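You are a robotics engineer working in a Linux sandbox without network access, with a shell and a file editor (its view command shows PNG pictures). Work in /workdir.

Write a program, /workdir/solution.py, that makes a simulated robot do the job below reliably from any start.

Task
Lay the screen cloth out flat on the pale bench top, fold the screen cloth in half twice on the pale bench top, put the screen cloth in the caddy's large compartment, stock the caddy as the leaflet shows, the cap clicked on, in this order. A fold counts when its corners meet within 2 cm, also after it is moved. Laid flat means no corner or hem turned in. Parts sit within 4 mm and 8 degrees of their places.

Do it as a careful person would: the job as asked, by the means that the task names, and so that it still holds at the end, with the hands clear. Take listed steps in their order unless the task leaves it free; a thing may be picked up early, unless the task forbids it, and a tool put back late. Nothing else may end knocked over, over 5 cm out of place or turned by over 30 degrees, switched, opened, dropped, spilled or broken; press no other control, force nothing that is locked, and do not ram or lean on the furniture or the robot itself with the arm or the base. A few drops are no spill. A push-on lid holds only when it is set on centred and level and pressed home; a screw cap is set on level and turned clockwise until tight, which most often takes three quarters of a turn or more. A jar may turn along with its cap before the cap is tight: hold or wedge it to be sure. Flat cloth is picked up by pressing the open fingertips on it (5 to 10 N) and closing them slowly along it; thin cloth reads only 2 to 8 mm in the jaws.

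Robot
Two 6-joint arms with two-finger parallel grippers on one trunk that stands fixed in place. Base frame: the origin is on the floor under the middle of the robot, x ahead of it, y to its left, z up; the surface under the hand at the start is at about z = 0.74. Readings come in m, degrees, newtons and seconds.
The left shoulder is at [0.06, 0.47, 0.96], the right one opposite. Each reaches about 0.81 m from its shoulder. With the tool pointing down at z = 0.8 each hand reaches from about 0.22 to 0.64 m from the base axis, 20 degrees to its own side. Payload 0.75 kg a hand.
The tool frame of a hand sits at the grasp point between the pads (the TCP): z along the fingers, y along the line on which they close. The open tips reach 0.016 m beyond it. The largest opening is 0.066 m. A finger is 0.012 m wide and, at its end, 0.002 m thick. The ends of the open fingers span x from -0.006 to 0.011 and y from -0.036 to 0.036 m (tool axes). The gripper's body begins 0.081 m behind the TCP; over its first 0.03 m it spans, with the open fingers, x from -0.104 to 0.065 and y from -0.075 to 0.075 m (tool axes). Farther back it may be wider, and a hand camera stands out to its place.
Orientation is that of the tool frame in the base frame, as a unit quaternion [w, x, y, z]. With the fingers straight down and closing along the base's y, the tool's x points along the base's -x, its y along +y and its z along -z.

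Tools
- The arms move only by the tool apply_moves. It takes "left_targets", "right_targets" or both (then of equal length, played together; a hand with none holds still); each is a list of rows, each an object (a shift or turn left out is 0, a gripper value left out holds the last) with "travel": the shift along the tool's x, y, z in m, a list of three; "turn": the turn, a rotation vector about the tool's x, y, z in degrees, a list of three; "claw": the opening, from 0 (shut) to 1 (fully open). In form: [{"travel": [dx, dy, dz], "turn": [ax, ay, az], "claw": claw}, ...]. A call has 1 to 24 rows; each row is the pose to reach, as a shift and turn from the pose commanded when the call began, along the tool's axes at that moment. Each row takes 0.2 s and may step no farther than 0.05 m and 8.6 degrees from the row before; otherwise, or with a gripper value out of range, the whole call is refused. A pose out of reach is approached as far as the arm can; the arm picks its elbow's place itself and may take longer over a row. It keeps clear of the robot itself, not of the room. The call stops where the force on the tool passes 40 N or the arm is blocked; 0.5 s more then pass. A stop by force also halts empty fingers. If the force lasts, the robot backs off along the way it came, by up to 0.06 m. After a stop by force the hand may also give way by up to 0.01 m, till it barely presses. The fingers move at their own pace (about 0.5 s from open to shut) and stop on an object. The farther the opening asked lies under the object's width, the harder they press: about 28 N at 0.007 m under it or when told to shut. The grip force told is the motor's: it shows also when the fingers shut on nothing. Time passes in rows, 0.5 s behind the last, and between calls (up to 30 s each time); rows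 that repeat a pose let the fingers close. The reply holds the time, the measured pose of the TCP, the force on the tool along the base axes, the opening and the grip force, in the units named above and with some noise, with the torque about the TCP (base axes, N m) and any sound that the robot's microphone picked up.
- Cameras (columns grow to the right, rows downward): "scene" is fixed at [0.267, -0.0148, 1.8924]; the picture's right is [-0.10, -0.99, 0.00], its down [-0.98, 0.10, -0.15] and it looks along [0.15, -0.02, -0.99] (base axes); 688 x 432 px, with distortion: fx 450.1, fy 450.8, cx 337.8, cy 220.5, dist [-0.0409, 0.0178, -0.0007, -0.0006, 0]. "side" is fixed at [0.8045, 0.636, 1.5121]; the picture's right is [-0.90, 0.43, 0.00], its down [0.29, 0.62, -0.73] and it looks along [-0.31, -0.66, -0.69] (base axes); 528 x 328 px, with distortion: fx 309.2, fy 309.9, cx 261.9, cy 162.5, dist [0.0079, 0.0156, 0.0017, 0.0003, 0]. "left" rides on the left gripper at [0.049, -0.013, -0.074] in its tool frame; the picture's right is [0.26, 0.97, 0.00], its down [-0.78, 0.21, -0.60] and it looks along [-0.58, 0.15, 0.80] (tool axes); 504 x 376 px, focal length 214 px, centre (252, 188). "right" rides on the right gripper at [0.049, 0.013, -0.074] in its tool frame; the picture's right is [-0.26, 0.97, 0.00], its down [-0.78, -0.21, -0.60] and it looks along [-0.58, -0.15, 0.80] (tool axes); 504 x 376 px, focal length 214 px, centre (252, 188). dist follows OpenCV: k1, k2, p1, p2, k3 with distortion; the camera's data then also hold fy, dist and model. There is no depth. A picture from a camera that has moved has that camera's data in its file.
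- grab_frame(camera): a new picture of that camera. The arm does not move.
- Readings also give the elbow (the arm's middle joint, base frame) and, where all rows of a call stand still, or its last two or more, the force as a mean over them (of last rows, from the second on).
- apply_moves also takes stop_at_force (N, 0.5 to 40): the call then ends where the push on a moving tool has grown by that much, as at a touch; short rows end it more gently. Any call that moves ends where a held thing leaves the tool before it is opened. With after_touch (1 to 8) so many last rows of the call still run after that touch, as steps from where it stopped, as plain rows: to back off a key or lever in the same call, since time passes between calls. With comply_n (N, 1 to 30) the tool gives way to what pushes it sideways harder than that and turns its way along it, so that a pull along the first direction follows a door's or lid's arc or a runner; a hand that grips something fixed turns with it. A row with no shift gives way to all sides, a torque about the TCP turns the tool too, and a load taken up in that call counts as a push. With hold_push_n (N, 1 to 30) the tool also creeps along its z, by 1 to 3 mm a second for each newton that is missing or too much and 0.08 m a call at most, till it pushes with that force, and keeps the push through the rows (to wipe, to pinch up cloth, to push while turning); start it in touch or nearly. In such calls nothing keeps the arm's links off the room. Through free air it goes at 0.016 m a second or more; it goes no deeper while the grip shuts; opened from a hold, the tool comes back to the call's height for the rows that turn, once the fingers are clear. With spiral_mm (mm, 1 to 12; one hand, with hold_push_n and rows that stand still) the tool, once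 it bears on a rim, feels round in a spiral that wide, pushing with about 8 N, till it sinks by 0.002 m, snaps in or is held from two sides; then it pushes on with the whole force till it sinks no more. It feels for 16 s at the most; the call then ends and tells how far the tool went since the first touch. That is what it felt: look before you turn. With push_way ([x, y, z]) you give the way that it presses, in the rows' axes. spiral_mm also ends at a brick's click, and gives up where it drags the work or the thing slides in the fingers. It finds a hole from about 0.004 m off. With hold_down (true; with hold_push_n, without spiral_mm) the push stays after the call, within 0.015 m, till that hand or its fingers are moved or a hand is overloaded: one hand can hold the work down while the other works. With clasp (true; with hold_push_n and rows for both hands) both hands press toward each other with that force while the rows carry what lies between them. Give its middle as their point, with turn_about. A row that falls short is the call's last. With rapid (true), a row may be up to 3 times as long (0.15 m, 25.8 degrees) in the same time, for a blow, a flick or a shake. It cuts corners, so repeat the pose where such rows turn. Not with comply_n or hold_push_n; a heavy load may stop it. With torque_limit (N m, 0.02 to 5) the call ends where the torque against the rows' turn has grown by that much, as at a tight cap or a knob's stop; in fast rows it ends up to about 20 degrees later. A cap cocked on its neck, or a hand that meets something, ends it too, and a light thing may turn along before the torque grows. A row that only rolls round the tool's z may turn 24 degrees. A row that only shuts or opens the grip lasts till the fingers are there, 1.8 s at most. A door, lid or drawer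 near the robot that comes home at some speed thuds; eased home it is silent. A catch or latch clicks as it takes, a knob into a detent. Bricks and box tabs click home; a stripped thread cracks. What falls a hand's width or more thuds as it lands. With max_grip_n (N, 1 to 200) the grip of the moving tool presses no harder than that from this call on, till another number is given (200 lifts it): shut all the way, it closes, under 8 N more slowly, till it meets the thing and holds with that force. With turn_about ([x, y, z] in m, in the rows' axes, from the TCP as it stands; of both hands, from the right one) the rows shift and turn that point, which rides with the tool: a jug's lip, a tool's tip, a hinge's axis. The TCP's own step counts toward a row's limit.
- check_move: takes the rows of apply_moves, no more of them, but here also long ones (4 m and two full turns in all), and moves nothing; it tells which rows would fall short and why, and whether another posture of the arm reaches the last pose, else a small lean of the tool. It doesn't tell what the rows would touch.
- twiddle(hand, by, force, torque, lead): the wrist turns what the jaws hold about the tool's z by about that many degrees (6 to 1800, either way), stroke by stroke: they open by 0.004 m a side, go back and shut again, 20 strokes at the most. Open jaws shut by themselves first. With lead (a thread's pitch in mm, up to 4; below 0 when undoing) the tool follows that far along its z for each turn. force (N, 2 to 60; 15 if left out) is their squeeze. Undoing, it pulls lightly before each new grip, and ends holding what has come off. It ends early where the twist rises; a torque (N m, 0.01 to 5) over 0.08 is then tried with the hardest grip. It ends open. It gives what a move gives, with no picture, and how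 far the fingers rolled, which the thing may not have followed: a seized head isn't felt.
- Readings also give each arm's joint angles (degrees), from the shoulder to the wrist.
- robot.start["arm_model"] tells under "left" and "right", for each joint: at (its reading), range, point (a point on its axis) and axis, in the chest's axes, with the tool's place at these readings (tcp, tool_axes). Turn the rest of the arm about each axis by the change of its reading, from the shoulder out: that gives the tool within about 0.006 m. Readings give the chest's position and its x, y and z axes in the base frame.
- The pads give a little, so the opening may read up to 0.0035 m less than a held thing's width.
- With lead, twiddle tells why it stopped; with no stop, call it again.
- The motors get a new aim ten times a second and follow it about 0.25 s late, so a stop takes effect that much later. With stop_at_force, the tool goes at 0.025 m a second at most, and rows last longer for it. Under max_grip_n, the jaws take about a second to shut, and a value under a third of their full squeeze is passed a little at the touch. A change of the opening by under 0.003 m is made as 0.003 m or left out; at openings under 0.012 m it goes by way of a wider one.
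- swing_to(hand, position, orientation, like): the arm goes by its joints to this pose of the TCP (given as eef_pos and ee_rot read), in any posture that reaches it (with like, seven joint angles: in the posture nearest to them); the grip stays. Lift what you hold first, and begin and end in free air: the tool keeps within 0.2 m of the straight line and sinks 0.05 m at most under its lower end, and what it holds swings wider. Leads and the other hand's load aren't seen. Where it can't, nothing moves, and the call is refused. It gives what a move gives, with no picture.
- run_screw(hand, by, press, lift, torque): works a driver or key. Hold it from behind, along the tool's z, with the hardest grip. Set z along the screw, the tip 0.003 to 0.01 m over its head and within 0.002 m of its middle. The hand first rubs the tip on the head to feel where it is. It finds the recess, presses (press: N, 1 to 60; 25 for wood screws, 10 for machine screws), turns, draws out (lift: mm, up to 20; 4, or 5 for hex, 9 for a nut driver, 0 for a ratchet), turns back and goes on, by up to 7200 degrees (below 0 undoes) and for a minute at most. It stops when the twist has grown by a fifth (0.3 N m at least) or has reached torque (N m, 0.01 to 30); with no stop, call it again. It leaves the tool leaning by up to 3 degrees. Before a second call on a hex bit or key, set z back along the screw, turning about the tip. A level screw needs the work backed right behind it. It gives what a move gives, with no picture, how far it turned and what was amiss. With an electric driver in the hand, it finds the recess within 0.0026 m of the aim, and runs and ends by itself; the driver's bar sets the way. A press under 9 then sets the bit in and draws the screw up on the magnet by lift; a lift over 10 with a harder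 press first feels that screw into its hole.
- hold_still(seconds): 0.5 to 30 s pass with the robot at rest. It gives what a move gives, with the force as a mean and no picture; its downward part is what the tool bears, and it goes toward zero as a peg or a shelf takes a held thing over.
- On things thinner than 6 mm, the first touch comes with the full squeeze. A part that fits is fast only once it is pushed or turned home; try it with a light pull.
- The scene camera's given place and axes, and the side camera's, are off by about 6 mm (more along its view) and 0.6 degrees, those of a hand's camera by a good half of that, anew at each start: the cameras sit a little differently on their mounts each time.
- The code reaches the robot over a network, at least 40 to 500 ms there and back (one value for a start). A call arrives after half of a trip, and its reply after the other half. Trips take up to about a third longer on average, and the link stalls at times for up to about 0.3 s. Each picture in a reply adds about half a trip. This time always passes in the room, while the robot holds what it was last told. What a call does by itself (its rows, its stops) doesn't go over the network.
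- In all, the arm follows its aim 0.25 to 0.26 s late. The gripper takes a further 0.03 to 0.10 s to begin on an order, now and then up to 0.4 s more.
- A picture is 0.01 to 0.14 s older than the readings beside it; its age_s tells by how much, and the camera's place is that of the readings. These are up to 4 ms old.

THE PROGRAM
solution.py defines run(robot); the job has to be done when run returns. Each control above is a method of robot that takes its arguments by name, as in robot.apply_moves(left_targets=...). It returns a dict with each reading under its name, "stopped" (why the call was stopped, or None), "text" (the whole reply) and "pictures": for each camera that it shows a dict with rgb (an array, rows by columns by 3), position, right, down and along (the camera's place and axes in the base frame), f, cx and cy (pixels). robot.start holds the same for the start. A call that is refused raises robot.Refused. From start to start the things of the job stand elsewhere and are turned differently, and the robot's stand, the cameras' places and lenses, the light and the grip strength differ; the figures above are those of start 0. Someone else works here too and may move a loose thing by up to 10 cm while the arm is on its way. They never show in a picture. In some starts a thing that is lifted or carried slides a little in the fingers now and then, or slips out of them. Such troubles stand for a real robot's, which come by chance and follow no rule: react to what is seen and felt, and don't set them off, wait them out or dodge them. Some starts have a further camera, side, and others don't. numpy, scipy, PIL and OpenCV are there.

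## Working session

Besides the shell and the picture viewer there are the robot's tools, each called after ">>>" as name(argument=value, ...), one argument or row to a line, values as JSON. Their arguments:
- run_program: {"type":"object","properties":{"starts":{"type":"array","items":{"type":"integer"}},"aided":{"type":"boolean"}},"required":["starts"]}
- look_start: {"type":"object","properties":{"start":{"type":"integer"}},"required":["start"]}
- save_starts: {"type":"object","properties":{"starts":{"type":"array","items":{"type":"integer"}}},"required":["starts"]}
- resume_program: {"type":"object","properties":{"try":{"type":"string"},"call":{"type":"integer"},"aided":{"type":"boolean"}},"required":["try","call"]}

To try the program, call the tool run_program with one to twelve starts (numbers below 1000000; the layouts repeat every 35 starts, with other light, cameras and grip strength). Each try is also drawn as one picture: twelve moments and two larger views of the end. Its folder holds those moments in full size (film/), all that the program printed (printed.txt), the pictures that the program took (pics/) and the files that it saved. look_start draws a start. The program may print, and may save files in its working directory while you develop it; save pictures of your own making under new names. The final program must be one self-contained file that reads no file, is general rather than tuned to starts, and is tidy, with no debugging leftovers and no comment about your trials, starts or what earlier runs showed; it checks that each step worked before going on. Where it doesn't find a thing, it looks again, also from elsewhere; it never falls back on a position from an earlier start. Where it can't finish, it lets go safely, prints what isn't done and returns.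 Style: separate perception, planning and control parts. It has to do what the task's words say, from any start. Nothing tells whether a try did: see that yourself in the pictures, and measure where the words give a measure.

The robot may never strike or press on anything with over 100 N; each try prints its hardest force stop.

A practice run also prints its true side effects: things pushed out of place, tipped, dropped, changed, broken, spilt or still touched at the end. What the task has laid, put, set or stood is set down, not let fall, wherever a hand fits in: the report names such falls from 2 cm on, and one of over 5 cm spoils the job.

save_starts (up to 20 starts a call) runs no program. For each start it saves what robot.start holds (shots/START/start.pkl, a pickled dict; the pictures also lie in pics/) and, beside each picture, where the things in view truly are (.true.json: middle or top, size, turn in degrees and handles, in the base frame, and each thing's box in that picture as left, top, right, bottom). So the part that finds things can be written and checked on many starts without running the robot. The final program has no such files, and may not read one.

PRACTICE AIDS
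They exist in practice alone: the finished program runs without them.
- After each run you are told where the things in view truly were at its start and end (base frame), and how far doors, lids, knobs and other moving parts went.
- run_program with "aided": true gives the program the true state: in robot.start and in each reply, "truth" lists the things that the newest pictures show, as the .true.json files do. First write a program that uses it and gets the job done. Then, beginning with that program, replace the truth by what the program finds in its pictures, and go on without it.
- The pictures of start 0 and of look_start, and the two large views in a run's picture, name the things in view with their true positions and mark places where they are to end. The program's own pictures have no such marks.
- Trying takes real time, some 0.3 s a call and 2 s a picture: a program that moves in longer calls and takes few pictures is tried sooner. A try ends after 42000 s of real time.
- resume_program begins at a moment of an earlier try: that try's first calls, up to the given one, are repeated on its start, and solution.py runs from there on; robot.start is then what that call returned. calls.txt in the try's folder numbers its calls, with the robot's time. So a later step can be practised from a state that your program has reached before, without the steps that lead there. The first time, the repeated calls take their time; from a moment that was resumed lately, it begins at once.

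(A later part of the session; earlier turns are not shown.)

```bash
cd /workdir/dev; python3 - <<'E'
from ed import sub
sub('src/64_fold_jobs.py',('''def put_in_caddy(rig, bench):''','''def look_at_tips(rig, bench):
    """See from above how far apart the corners lie in the caddy."""
    corner, yaw = open_corner(bench), bench.caddy.yaw
    above, below = needed(hand_path(rig.errors["right"], [[*corner, z, yaw, 0] for z in (SAFE_Z, BENCH_Z + 0.07)]))
    return see_spread(look_from(rig, "right", above, below), corner, yaw + 45)


def put_in_caddy(rig, bench):'''),('''    if lies_in_caddy(bench):
        corner, yaw = open_corner(bench), bench.caddy.yaw
        above, below = needed(hand_path(rig.errors["right"], [[*corner, z, yaw, 0] for z in (SAFE_Z, BENCH_Z + 0.07)]))
        bench.tip_spread = see_spread(look_from(rig, "right", above, below), corner, yaw + 45)
        log('SPREAD', mm(bench.tip_spread), 'rise', mm(bench.top_rise))  #D
''','''    bench.tip_spread = look_at_tips(rig, bench) if lies_in_caddy(bench, 0.002) else np.inf
    log('SPREAD', mm(bench.tip_spread), 'rise', mm(bench.top_rise))  #D
'''),("def lies_in_caddy(bench, leeway=0.002):","def lies_in_caddy(bench, leeway):"),("return lies_in_caddy(bench) and np.hypot","return np.hypot"))
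sub('dev/sum6.py',("        elif r.startswith('LAYERS')","        elif r.startswith('SPREAD'): out.append('sp%.0f'%float(r.split()[1]))\n        elif r.startswith('LAYERS')"))
sub('dev/t13.py',("CAP_T=4500","CAP_T=3200"))
E
python3 build.py dbg.py t13.py; python3 a92.py | paste - - - -; cat > d12.py <<'E'
from dry import *
S.layers=lambda *a:None; S.pack=lambda v:None; S.rise_hook=lambda *a:None; S.see_curl=lambda *a:S.Curl(0.01); S.see_spread=lambda *a:0.01
for dx,dy in ((0,0),(0.05,0.1),(-0.05,-0.05),(0.05,-0.05),(-0.05,0.1)):
    rig=make(); b=bench_at(dx,dy); b.scene=None; b.fold_leeway=0; 
    S.look_at_cloth=lambda *a:None; S.WHOLE_RIDGE=0.003
    b.cloth=rect([0.43+dx/2,-0.06+dy/2],146,0.147,0.294); b.fold_faces=S.direction(146)
    try: S.fold_again(rig,b)
    except S.Mishap as m: print(m)
    rig.stow(*S.SIDES)
    b.cloth=rect(b.compartment().middle+[0,0.3],0,0.149,0.149); b.fold_faces=S.direction(-90)
    S.look_at_cloth=lambda *a:rig.stow(*S.SIDES)
    S.even_out(rig,b); print(S.corners_meet(b),end=' '); rig.stow(*S.SIDES)
    def L(*a): rig.stow(*S.SIDES); b.cloth=rect(b.compartment().middle+[0,0.008],0,0.15,0.15)
    S.look_at_cloth=L; S.put_in_caddy(rig,b); print(S.corners_meet_in_caddy(b),b.tip_spread,S.lies_in_caddy(b,leeway=0.006))
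print(open('log.txt').read().count('OUT OF'))
E
python3 d12.py; python3 sum6.py 110 | cut -c1-200
```

```text
163/v0424 15/13 -> 14	163/v0448 17/16 -> 16	163/v0472 17/17 -> 17	163/v0496 17/17 -> 16
165/v1070 12/7 -> 8	165/v1094 13/7 -> 5	165/v1118 14/12 -> 14	165/v1142 14/10 -> 11
166/v0503 8/6 -> 2	166/v0527 13/12 -> 10	166/v0551 14/13 -> 12	166/v0575 18/17 -> 15
166/v0855 8/6 -> 3	166/v0879 10/7 -> 6	166/v0903 12/9 -> 3	166/v0927 9/6 -> 4
167/v0369 12/11 -> 9	167/v0393 12/10 -> 11	167/v0417 22/22 -> 21	167/v0441 32/32 -> 24
168/v0319 9/7 -> 4	168/v0343 14/13 -> 3	168/v0367 13/12 -> 3	168/v0391 13/12 -> 3
169/v0449 9/9 -> 3	169/v0473 12/9 -> 10	169/v0497 11/9 -> 7	169/v0521 13/13 -> 4
172/v0587 18/9 -> 9	172/v0611 22/12 -> 10	172/v0635 23/17 -> 14	172/v0659 22/13 -> 12
174/v0369 12/8 -> 3	174/v0393 9/5 -> 5	174/v0417 12/8 -> 4	174/v0441 17/15 -> 1
174/v1124 20/14 -> 15	174/v1148 23/12 -> 13	174/v1172 22/12 -> 13	174/v1196 23/13 -> 13
True True 0.01 True
True True 0.01 True
True True 0.01 True
the hands have no way to do that with the cloth
True True 0.01 True
True True 0.01 True
0
151 | FLAT@1486 F1+13 F2-53 FLAT@2372 F1+10 F2+15 E-14>14 FLAT@2958 F1+13 F2-46 FLAT@3992 F1+12 F2-131
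152 | FLAT@768 F1+16 F2+15 r11(11) E+15>15 C+14 END [] real 1761@1395
153 | FLAT@516 F1+5 F2+17 E-21>21 FLAT@1627 F1-29 FLAT@2236 F1+7 F2+20 r15(15) r7(7) E+19>20 C+19 END [] real 3883@2975
154 | FLAT@807 F1+4 F2+13 r7(12) E+13>13 C+10 END [] real 1734@1418
155 | FLAT@3006 F1+8 F2+26 E-25>25 FLAT@4035 F1+9 F2+15 E-14>14
156 | FLAT@1336 F1+13 F2+12 r11(13) E+11>11 C+14 END [] real 2361@1979
157 | FLAT@791 F1+5 F2+13 r7(9) E+12>12 C+9 END [] real 1910@1512
158 | FLAT@807 F1+8 F2-34 FLAT@1365 F1+8 F2-44 FLAT@3640 F1+8 F2+13 r14(15) r22(27) r10(10) E+14>21 C+20 END [] real 5680@4416
159 | FLAT@500 F1+5 F2+16 r6(9) E-16>16 FLAT@1367 F1+16 F2+20 E-20>20 FLAT@2202 F1+13 XF2(ay to do that with the cloth) XF2(ay to do that with the cloth) XF2(ay to do that with the cloth) XF2(ay to do
160 | FLAT@3292 F1+9 F2-27 FLAT@3807 F1+6 F2-130 FLAT@4323 F1+19 F2+21 r10(10) E-22>22
161 | FLAT@1067 F1+16 F2+22 E-22>22 FLAT@2284 F1+13 F2+23 r3(21) E-23>23 FLAT@3124 F1+14 F2-35 FLAT@4162 F1+9 F2+13 E-12>12
162 | FLAT@1334 F1+7 F2+13 E-10>10 FLAT@2601 F1+10 F2+20 E-20>20 FLAT@3597 F1+11 F2-47
```

```bash
cd /workdir/dev; sed -i 's|np.clip((failures - 4) / 8, 0, 1)|np.clip((failures - 2) / 11, 0, 1)|; s/for failures in range(24)/for failures in range(30)/' ../src/64_fold_jobs.py; python3 build.py dbg.py t13.py; cat > d13.py <<'E'
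from dry import *
src=open('/workdir/solution.py').read(); a=src.index('def spine_grips'); b=src.index('def plan_second_fold')
for op in ('0.064','0.04'):
  exec(src[a:b].replace('0.064',op),S.__dict__)
  for dx,dy in ((0,-0.05),(0.05,-0.05),(0.05,0.1)):
    rig=make(); B=bench_at(dx,dy); out=''
    for w in (146,162):
      for x in (0.43,0.46,0.49):
        for y in (-0.03,-0.06,-0.09,-0.12):
            B.cloth=rect([x,y],w,0.147,0.294); B.fold_faces=S.direction(w); g=next(S.spine_grips(rig.errors,B,*B.cloth.side_facing(B.fold_faces)),None); out+='-' if g is None else 'r' if g[1]['right'].roll else 'o'
        out+=' '
      out+='| '
    print(op,dx,dy,out)
E
python3 d13.py
```

```text
0.064 0 -0.05 --oo -ooo rroo | --oo --o- rro- | 
0.064 0.05 -0.05 --oo --oo --ro | --oo --o- --o- | 
0.064 0.05 0.1 oooo rooo rroo | oooo roo- rro- | 
0.04 0 -0.05 --oo -ooo rroo | --oo --o- rro- | 
0.04 0.05 -0.05 --oo --oo --ro | --oo --o- --o- | 
0.04 0.05 0.1 oooo rooo rroo | oooo roo- rro- | 
```

```bash
cd /workdir/dev; python3 - <<'E'
from ed import sub
sub('src/34_plan_folds.py',("for draw, roll, tilt in itertools.product(RIDGE_DRAWS, (0, -10), ","for draw, (roll, opening), tilt in itertools.product(RIDGE_DRAWS, ((0, 0.064), (-10, 0.05)), "),("tilt - 37, 0.064, roll=roll","tilt - 37, opening, roll=roll"))
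E
python3 build.py dbg.py t13.py; python3 d12.py
```

```text
True True 0.01 True
True True 0.01 True
True True 0.01 True
the hands have no way to do that with the cloth
True True 0.01 True
True True 0.01 True
0
```

>>> run_program(
  starts=[171,168,151,160,161,175,176,177,178,179,180,181],
  aided=true,
)

```text
start 171: the program ran to its end; ended at 2327 s after 1056 calls; force stops 1, the hardest at 40 N; side effects: none; picture: runs/112_start171/film.png
truly, at the start (base frame, m): screen cloth middle [0.43, 0.144, 0.76], its own corners [[0.538, 0.116, 0.754], [0.482, 0.168, 0.741], [0.39, 0.232, 0.742], [0.359, 0.028, 0.741]], 26% lying open; pale bench top top [0.645, -0.14, 0.74], turned 90.0 degrees; caddy's large compartment top [0.464, -0.435, 0.744], turned -90.0 degrees; screen cleaner middle [0.528, 0.086, 0.799], turned 174.0 degrees; dusting brush middle [0.32, 0.204, 0.8], turned -90.0 degrees; swab tube middle [0.284, 0.364, 0.785], turned 49.0 degrees; air bulb middle [0.423, -0.087, 0.801], turned 106.0 degrees; pump cap middle [0.287, 0.031, 0.755], turned 123.0 degrees; supplies tray middle [0.32, 0.199, 0.749], turned -90.0 degrees
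truly, at the end (base frame, m): screen cloth middle [0.465, -0.429, 0.748], its own corners [[0.529, -0.361, 0.753], [0.517, -0.354, 0.751], [0.526, -0.352, 0.749], [0.527, -0.353, 0.745]], 26% lying open; pale bench top top [0.645, -0.14, 0.74], turned 90.0 degrees; caddy's large compartment top [0.464, -0.435, 0.744], turned -90.0 degrees; screen cleaner middle [0.604, -0.358, 0.803], turned 111.0 degrees; dusting brush middle [0.603, -0.406, 0.8], turned -117.0 degrees; swab tube middle [0.284, 0.364, 0.785], turned 49.0 degrees; air bulb middle [0.44, 0.335, 0.801], turned 106.0 degrees; pump cap middle [0.604, -0.358, 0.852], turned 140.0 degrees; supplies tray middle [0.32, 0.201, 0.749], turned -90.0 degrees
Stopped: no hand can get at the dusting brush.
Not done: put the dusting brush in its place; put the swab tube in its place; put the air bulb in its place.

start 168: the program ran to its end; ended at 3189 s after 1401 calls; force stops 0; side effects: none; picture: runs/112_start168/film.png
truly, at the start (base frame, m): screen cloth middle [0.45, 0.219, 0.759], its own corners [[0.567, 0.187, 0.748], [0.516, 0.22, 0.741], [0.453, 0.331, 0.741], [0.411, 0.175, 0.745]], 26% lying open; pale bench top top [0.645, -0.09, 0.74], turned 90.0 degrees; caddy's large compartment top [0.464, -0.385, 0.744], turned -90.0 degrees; screen cleaner middle [0.512, 0.28, 0.799], turned 106.0 degrees; dusting brush middle [0.33, 0.235, 0.8], turned -90.0 degrees; swab tube middle [0.306, 0.135, 0.789], turned 32.0 degrees; air bulb middle [0.311, 0.313, 0.805], turned 121.0 degrees; pump cap middle [0.471, 0.352, 0.755], turned -177.0 degrees; supplies tray middle [0.33, 0.23, 0.749], turned -90.0 degrees
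truly, at the end (base frame, m): screen cloth middle [0.461, -0.382, 0.749], its own corners [[0.528, -0.313, 0.759], [0.521, -0.306, 0.753], [0.524, -0.304, 0.752], [0.522, -0.308, 0.75]], 26% lying open; pale bench top top [0.645, -0.09, 0.74], turned 90.0 degrees; caddy's large compartment top [0.464, -0.385, 0.744], turned -90.0 degrees; screen cleaner middle [0.604, -0.309, 0.803], turned -44.0 degrees; dusting brush middle [0.602, -0.357, 0.8], turned -165.0 degrees; swab tube middle [0.603, -0.4, 0.789], turned 47.0 degrees; air bulb middle [0.604, -0.457, 0.805], turned 91.0 degrees; pump cap middle [0.604, -0.309, 0.852], turned 93.0 degrees; supplies tray middle [0.33, 0.231, 0.749], turned -90.0 degrees
The job is done.

start 151: the program ran to its end; ended at 3456 s after 1492 calls; force stops 0; side effects: none; picture: runs/112_start151/film.png
truly, at the start (base frame, m): screen cloth middle [0.579, 0.223, 0.762], its own corners [[0.665, 0.24, 0.75], [0.604, 0.257, 0.741], [0.519, 0.227, 0.754], [0.619, 0.107, 0.741]], 18% lying open; pale bench top top [0.645, -0.09, 0.74], turned 90.0 degrees; caddy's large compartment top [0.464, -0.385, 0.744], turned -90.0 degrees; screen cleaner middle [0.52, 0.083, 0.799], turned -132.0 degrees; dusting brush middle [0.33, 0.235, 0.8], turned -90.0 degrees; swab tube middle [0.308, 0.333, 0.789], turned -118.0 degrees; air bulb middle [0.362, 0.023, 0.801], turned 88.0 degrees; pump cap middle [0.455, 0.286, 0.755], turned 101.0 degrees; supplies tray middle [0.33, 0.23, 0.749], turned -90.0 degrees
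truly, at the end (base frame, m): screen cloth middle [0.449, -0.124, 0.745], its own corners [[0.507, -0.044, 0.741], [0.511, -0.051, 0.741], [0.511, -0.048, 0.751], [0.508, -0.046, 0.752]], 26% lying open; pale bench top top [0.645, -0.09, 0.74], turned 90.0 degrees; caddy's large compartment top [0.464, -0.385, 0.744], turned -90.0 degrees; screen cleaner middle [0.527, 0.464, 0.799], turned -87.0 degrees; dusting brush middle [0.33, 0.235, 0.8], turned -90.0 degrees; swab tube middle [0.308, 0.333, 0.789], turned -118.0 degrees; air bulb middle [0.366, 0.465, 0.801], turned 148.0 degrees; pump cap middle [0.455, 0.286, 0.755], turned 101.0 degrees; supplies tray middle [0.33, 0.23, 0.749], turned -90.0 degrees

start 160: the program ran to its end; ended at 3209 s after 1300 calls; force stops 0; side effects: none; picture: runs/112_start160/film.png
truly, at the start (base frame, m): screen cloth middle [0.515, 0.148, 0.762], its own corners [[0.612, 0.183, 0.747], [0.561, 0.202, 0.741], [0.436, 0.192, 0.741], [0.546, 0.013, 0.748]], 24% lying open; pale bench top top [0.645, -0.14, 0.74], turned 90.0 degrees; caddy's large compartment top [0.464, -0.435, 0.744], turned -90.0 degrees; screen cleaner middle [0.472, -0.044, 0.799], turned 46.0 degrees; dusting brush middle [0.312, 0.182, 0.8], turned -87.0 degrees; swab tube middle [0.419, 0.362, 0.785], turned -159.0 degrees; air bulb middle [0.309, 0.033, 0.801], turned 146.0 degrees; pump cap middle [0.322, 0.261, 0.759], turned -81.0 degrees; supplies tray middle [0.312, 0.177, 0.749], turned -87.0 degrees
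truly, at the end (base frame, m): screen cloth middle [0.35, -0.176, 0.752], its own corners [[0.492, -0.31, 0.752], [0.389, -0.118, 0.741], [0.263, -0.02, 0.748], [0.331, -0.129, 0.791]], 33% lying open; pale bench top top [0.645, -0.14, 0.74], turned 90.0 degrees; caddy's large compartment top [0.464, -0.435, 0.744], turned -90.0 degrees; screen cleaner middle [0.508, 0.292, 0.799], turned 91.0 degrees; dusting brush middle [0.312, 0.182, 0.8], turned -87.0 degrees; swab tube middle [0.419, 0.362, 0.785], turned -159.0 degrees; air bulb middle [0.328, 0.395, 0.801], turned -154.0 degrees; pump cap middle [0.322, 0.261, 0.759], turned -81.0 degrees; supplies tray middle [0.312, 0.177, 0.749], turned -87.0 degrees

start 161: the program ran to its end; ended at 3844 s after 1765 calls; force stops 0; side effects: none; picture: runs/112_start161/film.png
truly, at the start (base frame, m): screen cloth middle [0.585, 0.149, 0.774], its own corners [[0.683, 0.144, 0.745], [0.622, 0.162, 0.741], [0.483, 0.165, 0.741], [0.573, 0.073, 0.764]], 19% lying open; pale bench top top [0.695, -0.09, 0.74], turned 90.0 degrees; caddy's large compartment top [0.514, -0.385, 0.744], turned -90.0 degrees; screen cleaner middle [0.466, 0.237, 0.799], turned 12.0 degrees; dusting brush middle [0.369, 0.205, 0.8], turned -94.0 degrees; swab tube middle [0.408, 0.393, 0.785], turned -117.0 degrees; air bulb middle [0.559, 0.123, 0.801], turned -115.0 degrees; pump cap middle [0.535, -0.017, 0.755], turned -63.0 degrees; supplies tray middle [0.369, 0.2, 0.749], turned -94.0 degrees
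truly, at the end (base frame, m): screen cloth middle [0.522, -0.374, 0.749], its own corners [[0.592, -0.304, 0.751], [0.573, -0.321, 0.762], [0.593, -0.308, 0.747], [0.59, -0.303, 0.749]], 27% lying open; pale bench top top [0.695, -0.09, 0.74], turned 90.0 degrees; caddy's large compartment top [0.514, -0.385, 0.744], turned -90.0 degrees; screen cleaner middle [0.653, -0.308, 0.803], turned -34.0 degrees; dusting brush middle [0.653, -0.357, 0.8], turned -107.0 degrees; swab tube middle [0.653, -0.4, 0.789], turned -147.0 degrees; air bulb middle [0.653, -0.456, 0.805], turned 75.0 degrees; pump cap middle [0.653, -0.308, 0.852], turned -147.0 degrees; supplies tray middle [0.369, 0.2, 0.749], turned -94.0 degrees
The job is done.

start 175: the program ran to its end; ended at 1044 s after 540 calls; force stops 0; side effects: none; picture: runs/112_start175/film.png
truly, at the start (base frame, m): screen cloth middle [0.488, 0.124, 0.759], its own corners [[0.597, 0.109, 0.745], [0.553, 0.144, 0.741], [0.482, 0.215, 0.745], [0.432, -0.009, 0.767]], 31% lying open; pale bench top top [0.645, -0.14, 0.74], turned 90.0 degrees; caddy's large compartment top [0.464, -0.435, 0.744], turned -90.0 degrees; screen cleaner middle [0.41, 0.305, 0.799], turned 159.0 degrees; dusting brush middle [0.33, 0.185, 0.8], turned -90.0 degrees; swab tube middle [0.348, 0.106, 0.789], turned -46.0 degrees; air bulb middle [0.304, -0.095, 0.801], turned -39.0 degrees; pump cap middle [0.425, 0.205, 0.755], turned 130.0 degrees; supplies tray middle [0.33, 0.18, 0.749], turned -90.0 degrees
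truly, at the end (base frame, m): screen cloth middle [0.463, -0.427, 0.748], its own corners [[0.53, -0.356, 0.756], [0.528, -0.357, 0.757], [0.533, -0.358, 0.746], [0.531, -0.356, 0.747]], 27% lying open; pale bench top top [0.645, -0.14, 0.74], turned 90.0 degrees; caddy's large compartment top [0.464, -0.435, 0.744], turned -90.0 degrees; screen cleaner middle [0.603, -0.359, 0.803], turned 89.0 degrees; dusting brush middle [0.602, -0.407, 0.8], turned -105.0 degrees; swab tube middle [0.343, 0.415, 0.785], turned -15.0 degrees; air bulb middle [0.522, 0.374, 0.801], turned 6.0 degrees; pump cap middle [0.603, -0.359, 0.852], turned 117.0 degrees; supplies tray middle [0.33, 0.18, 0.749], turned -90.0 degrees
Stopped: no hand can get at the dusting brush.
Not done: put the dusting brush in its place; put the swab tube in its place; put the air bulb in its place.

start 176: the program ran to its end; ended at 1558 s after 733 calls; force stops 0; side effects: none; picture: runs/112_start176/film.png
truly, at the start (base frame, m): screen cloth middle [0.544, 0.172, 0.762], its own corners [[0.637, 0.151, 0.763], [0.614, 0.193, 0.741], [0.478, 0.247, 0.741], [0.562, 0.098, 0.741]], 24% lying open; pale bench top top [0.695, -0.09, 0.74], turned 90.0 degrees; caddy's large compartment top [0.514, -0.385, 0.744], turned -90.0 degrees; screen cleaner middle [0.485, 0.303, 0.799], turned 158.0 degrees; dusting brush middle [0.38, 0.235, 0.8], turned -90.0 degrees; swab tube middle [0.535, -0.054, 0.785], turned -95.0 degrees; air bulb middle [0.323, 0.094, 0.801], turned -55.0 degrees; pump cap middle [0.321, 0.168, 0.755], turned -66.0 degrees; supplies tray middle [0.38, 0.23, 0.749], turned -90.0 degrees
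truly, at the end (base frame, m): screen cloth middle [0.515, -0.377, 0.748], its own corners [[0.581, -0.305, 0.75], [0.581, -0.306, 0.752], [0.582, -0.307, 0.755], [0.583, -0.307, 0.745]], 27% lying open; pale bench top top [0.695, -0.09, 0.74], turned 90.0 degrees; caddy's large compartment top [0.514, -0.385, 0.744], turned -90.0 degrees; screen cleaner middle [0.653, -0.309, 0.803], turned 81.0 degrees; dusting brush middle [0.654, -0.357, 0.8], turned -77.0 degrees; swab tube middle [0.653, -0.4, 0.789], turned -138.0 degrees; air bulb middle [0.654, -0.457, 0.805], turned -71.0 degrees; pump cap middle [0.653, -0.309, 0.852], turned -56.0 degrees; supplies tray middle [0.38, 0.23, 0.749], turned -90.0 degrees
The job is done.

start 177: the program ran to its end; ended at 1211 s after 611 calls; force stops 0; side effects: none; picture: runs/112_start177/film.png
truly, at the start (base frame, m): screen cloth middle [0.485, 0.108, 0.76], its own corners [[0.601, 0.103, 0.746], [0.547, 0.123, 0.741], [0.451, 0.196, 0.741], [0.451, 0.051, 0.777]], 27% lying open; pale bench top top [0.645, -0.14, 0.74], turned 90.0 degrees; caddy's large compartment top [0.464, -0.435, 0.744], turned -90.0 degrees; screen cleaner middle [0.498, 0.252, 0.799], turned -54.0 degrees; dusting brush middle [0.326, 0.201, 0.8], turned -95.0 degrees; swab tube middle [0.336, 0.294, 0.789], turned -50.0 degrees; air bulb middle [0.331, 0.047, 0.801], turned -26.0 degrees; pump cap middle [0.311, 0.137, 0.759], turned -80.0 degrees; supplies tray middle [0.325, 0.196, 0.749], turned -95.0 degrees
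truly, at the end (base frame, m): screen cloth middle [0.465, -0.427, 0.748], its own corners [[0.535, -0.357, 0.751], [0.532, -0.357, 0.749], [0.537, -0.36, 0.745], [0.532, -0.361, 0.752]], 27% lying open; pale bench top top [0.645, -0.14, 0.74], turned 90.0 degrees; caddy's large compartment top [0.464, -0.435, 0.744], turned -90.0 degrees; screen cleaner middle [0.602, -0.359, 0.803], turned -130.0 degrees; dusting brush middle [0.603, -0.408, 0.8], turned -95.0 degrees; swab tube middle [0.602, -0.45, 0.789], turned -70.0 degrees; air bulb middle [0.603, -0.508, 0.805], turned -30.0 degrees; pump cap middle [0.602, -0.359, 0.852], turned -81.0 degrees; supplies tray middle [0.325, 0.196, 0.749], turned -95.0 degrees
The job is done.

start 178: the program ran to its end; ended at 3517 s after 1516 calls; force stops 0; side effects: none; picture: runs/112_start178/film.png
truly, at the start (base frame, m): screen cloth middle [0.51, 0.218, 0.76], its own corners [[0.61, 0.237, 0.745], [0.56, 0.239, 0.741], [0.438, 0.307, 0.741], [0.531, 0.154, 0.764]], 25% lying open; pale bench top top [0.645, -0.09, 0.74], turned 90.0 degrees; caddy's large compartment top [0.464, -0.385, 0.744], turned -90.0 degrees; screen cleaner middle [0.33, 0.328, 0.803], turned -90.0 degrees; dusting brush middle [0.33, 0.235, 0.8], turned -90.0 degrees; swab tube middle [0.456, 0.14, 0.785], turned -113.0 degrees; air bulb middle [0.297, 0.411, 0.801], turned -24.0 degrees; pump cap middle [0.492, 0.331, 0.755], turned 81.0 degrees; supplies tray middle [0.33, 0.23, 0.749], turned -90.0 degrees; cleaning caddy middle [0.5, -0.385, 0.758], turned -90.0 degrees
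truly, at the end (base frame, m): screen cloth middle [0.457, -0.121, 0.745], its own corners [[0.514, -0.041, 0.741], [0.508, -0.04, 0.742], [0.516, -0.045, 0.755], [0.515, -0.047, 0.741]], 27% lying open; pale bench top top [0.645, -0.09, 0.74], turned 90.0 degrees; caddy's large compartment top [0.464, -0.385, 0.744], turned -90.0 degrees; screen cleaner middle [0.33, 0.328, 0.803], turned -90.0 degrees; dusting brush middle [0.33, 0.235, 0.8], turned -90.0 degrees; swab tube middle [0.447, 0.383, 0.785], turned -83.0 degrees; air bulb middle [0.297, 0.411, 0.801], turned -24.0 degrees; pump cap middle [0.489, 0.463, 0.755], turned 97.0 degrees; supplies tray middle [0.33, 0.23, 0.749], turned -90.0 degrees

start 179: the program ran to its end; ended at 1796 s after 816 calls; force stops 0; side effects: none; picture: runs/112_start179/film.png
truly, at the start (base frame, m): screen cloth middle [0.479, 0.085, 0.761], its own corners [[0.567, 0.136, 0.755], [0.532, 0.135, 0.743], [0.39, 0.124, 0.741], [0.523, -0.035, 0.743]], 24% lying open; pale bench top top [0.595, -0.14, 0.74], turned 90.0 degrees; caddy's large compartment top [0.414, -0.435, 0.744], turned -90.0 degrees; screen cleaner middle [0.366, 0.272, 0.799], turned 130.0 degrees; dusting brush middle [0.273, 0.193, 0.8], turned -88.0 degrees; swab tube middle [0.413, 0.188, 0.785], turned 77.0 degrees; air bulb middle [0.346, -0.037, 0.801], turned 64.0 degrees; pump cap middle [0.367, 0.13, 0.755], turned 56.0 degrees; supplies tray middle [0.273, 0.188, 0.749], turned -88.0 degrees
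truly, at the end (base frame, m): screen cloth middle [0.42, -0.438, 0.75], its own corners [[0.498, -0.371, 0.745], [0.496, -0.374, 0.75], [0.493, -0.375, 0.755], [0.488, -0.379, 0.756]], 26% lying open; pale bench top top [0.595, -0.14, 0.74], turned 90.0 degrees; caddy's large compartment top [0.414, -0.435, 0.744], turned -90.0 degrees; screen cleaner middle [0.553, -0.359, 0.803], turned 56.0 degrees; dusting brush middle [0.553, -0.407, 0.8], turned -89.0 degrees; swab tube middle [0.554, -0.449, 0.789], turned 81.0 degrees; air bulb middle [0.552, -0.507, 0.805], turned 51.0 degrees; pump cap middle [0.553, -0.359, 0.852], turned -60.0 degrees; supplies tray middle [0.273, 0.188, 0.749], turned -88.0 degrees
The job is done.

start 180: the program ran to its end; ended at 2545 s after 1118 calls; force stops 0; side effects: none; picture: runs/112_start180/film.png
truly, at the start (base frame, m): screen cloth middle [0.548, 0.201, 0.765], its own corners [[0.627, 0.236, 0.766], [0.569, 0.249, 0.741], [0.439, 0.206, 0.77], [0.611, 0.147, 0.741]], 19% lying open; pale bench top top [0.645, -0.09, 0.74], turned 90.0 degrees; caddy's large compartment top [0.464, -0.385, 0.744], turned -90.0 degrees; screen cleaner middle [0.428, 0.348, 0.799], turned -130.0 degrees; dusting brush middle [0.33, 0.235, 0.8], turned -90.0 degrees; swab tube middle [0.339, 0.404, 0.785], turned 146.0 degrees; air bulb middle [0.422, 0.091, 0.801], turned -162.0 degrees; pump cap middle [0.442, 0.227, 0.755], turned 67.0 degrees; supplies tray middle [0.33, 0.23, 0.749], turned -90.0 degrees
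truly, at the end (base frame, m): screen cloth middle [0.464, -0.38, 0.748], its own corners [[0.531, -0.31, 0.745], [0.528, -0.303, 0.745], [0.53, -0.303, 0.75], [0.526, -0.306, 0.752]], 26% lying open; pale bench top top [0.645, -0.09, 0.74], turned 90.0 degrees; caddy's large compartment top [0.464, -0.385, 0.744], turned -90.0 degrees; screen cleaner middle [0.603, -0.309, 0.803], turned 138.0 degrees; dusting brush middle [0.604, -0.357, 0.8], turned -134.0 degrees; swab tube middle [0.604, -0.4, 0.789], turned 85.0 degrees; air bulb middle [0.602, -0.457, 0.805], turned 173.0 degrees; pump cap middle [0.603, -0.309, 0.852], turned -33.0 degrees; supplies tray middle [0.33, 0.23, 0.749], turned -90.0 degrees
The job is done.

start 181: the program ran to its end; ended at 1843 s after 942 calls; force stops 0; side effects: none; picture: runs/112_start181/film.png
truly, at the start (base frame, m): screen cloth middle [0.532, 0.207, 0.76], its own corners [[0.629, 0.241, 0.752], [0.568, 0.267, 0.741], [0.42, 0.227, 0.743], [0.575, 0.079, 0.751]], 31% lying open; pale bench top top [0.645, -0.04, 0.74], turned 90.0 degrees; caddy's large compartment top [0.464, -0.335, 0.744], turned -90.0 degrees; screen cleaner middle [0.271, 0.382, 0.799], turned 157.0 degrees; dusting brush middle [0.33, 0.285, 0.8], turned -90.0 degrees; swab tube middle [0.45, 0.365, 0.785], turned 156.0 degrees; air bulb middle [0.325, 0.134, 0.801], turned -21.0 degrees; supplies tray middle [0.33, 0.28, 0.749], turned -90.0 degrees; cleaning caddy middle [0.5, -0.335, 0.758], turned -90.0 degrees
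truly, at the end (base frame, m): screen cloth middle [0.463, -0.328, 0.748], its own corners [[0.526, -0.254, 0.747], [0.526, -0.252, 0.752], [0.529, -0.257, 0.753], [0.527, -0.254, 0.745]], 26% lying open; pale bench top top [0.645, -0.04, 0.74], turned 90.0 degrees; caddy's large compartment top [0.464, -0.335, 0.744], turned -90.0 degrees; screen cleaner middle [0.603, -0.259, 0.803], turned 112.0 degrees; dusting brush middle [0.603, -0.307, 0.8], turned -151.0 degrees; swab tube middle [0.604, -0.349, 0.789], turned 127.0 degrees; air bulb middle [0.604, -0.407, 0.805], turned -95.0 degrees; pump cap middle [0.603, -0.259, 0.852], turned -28.0 degrees; supplies tray middle [0.329, 0.281, 0.749], turned -90.0 degrees
The job is done.
```

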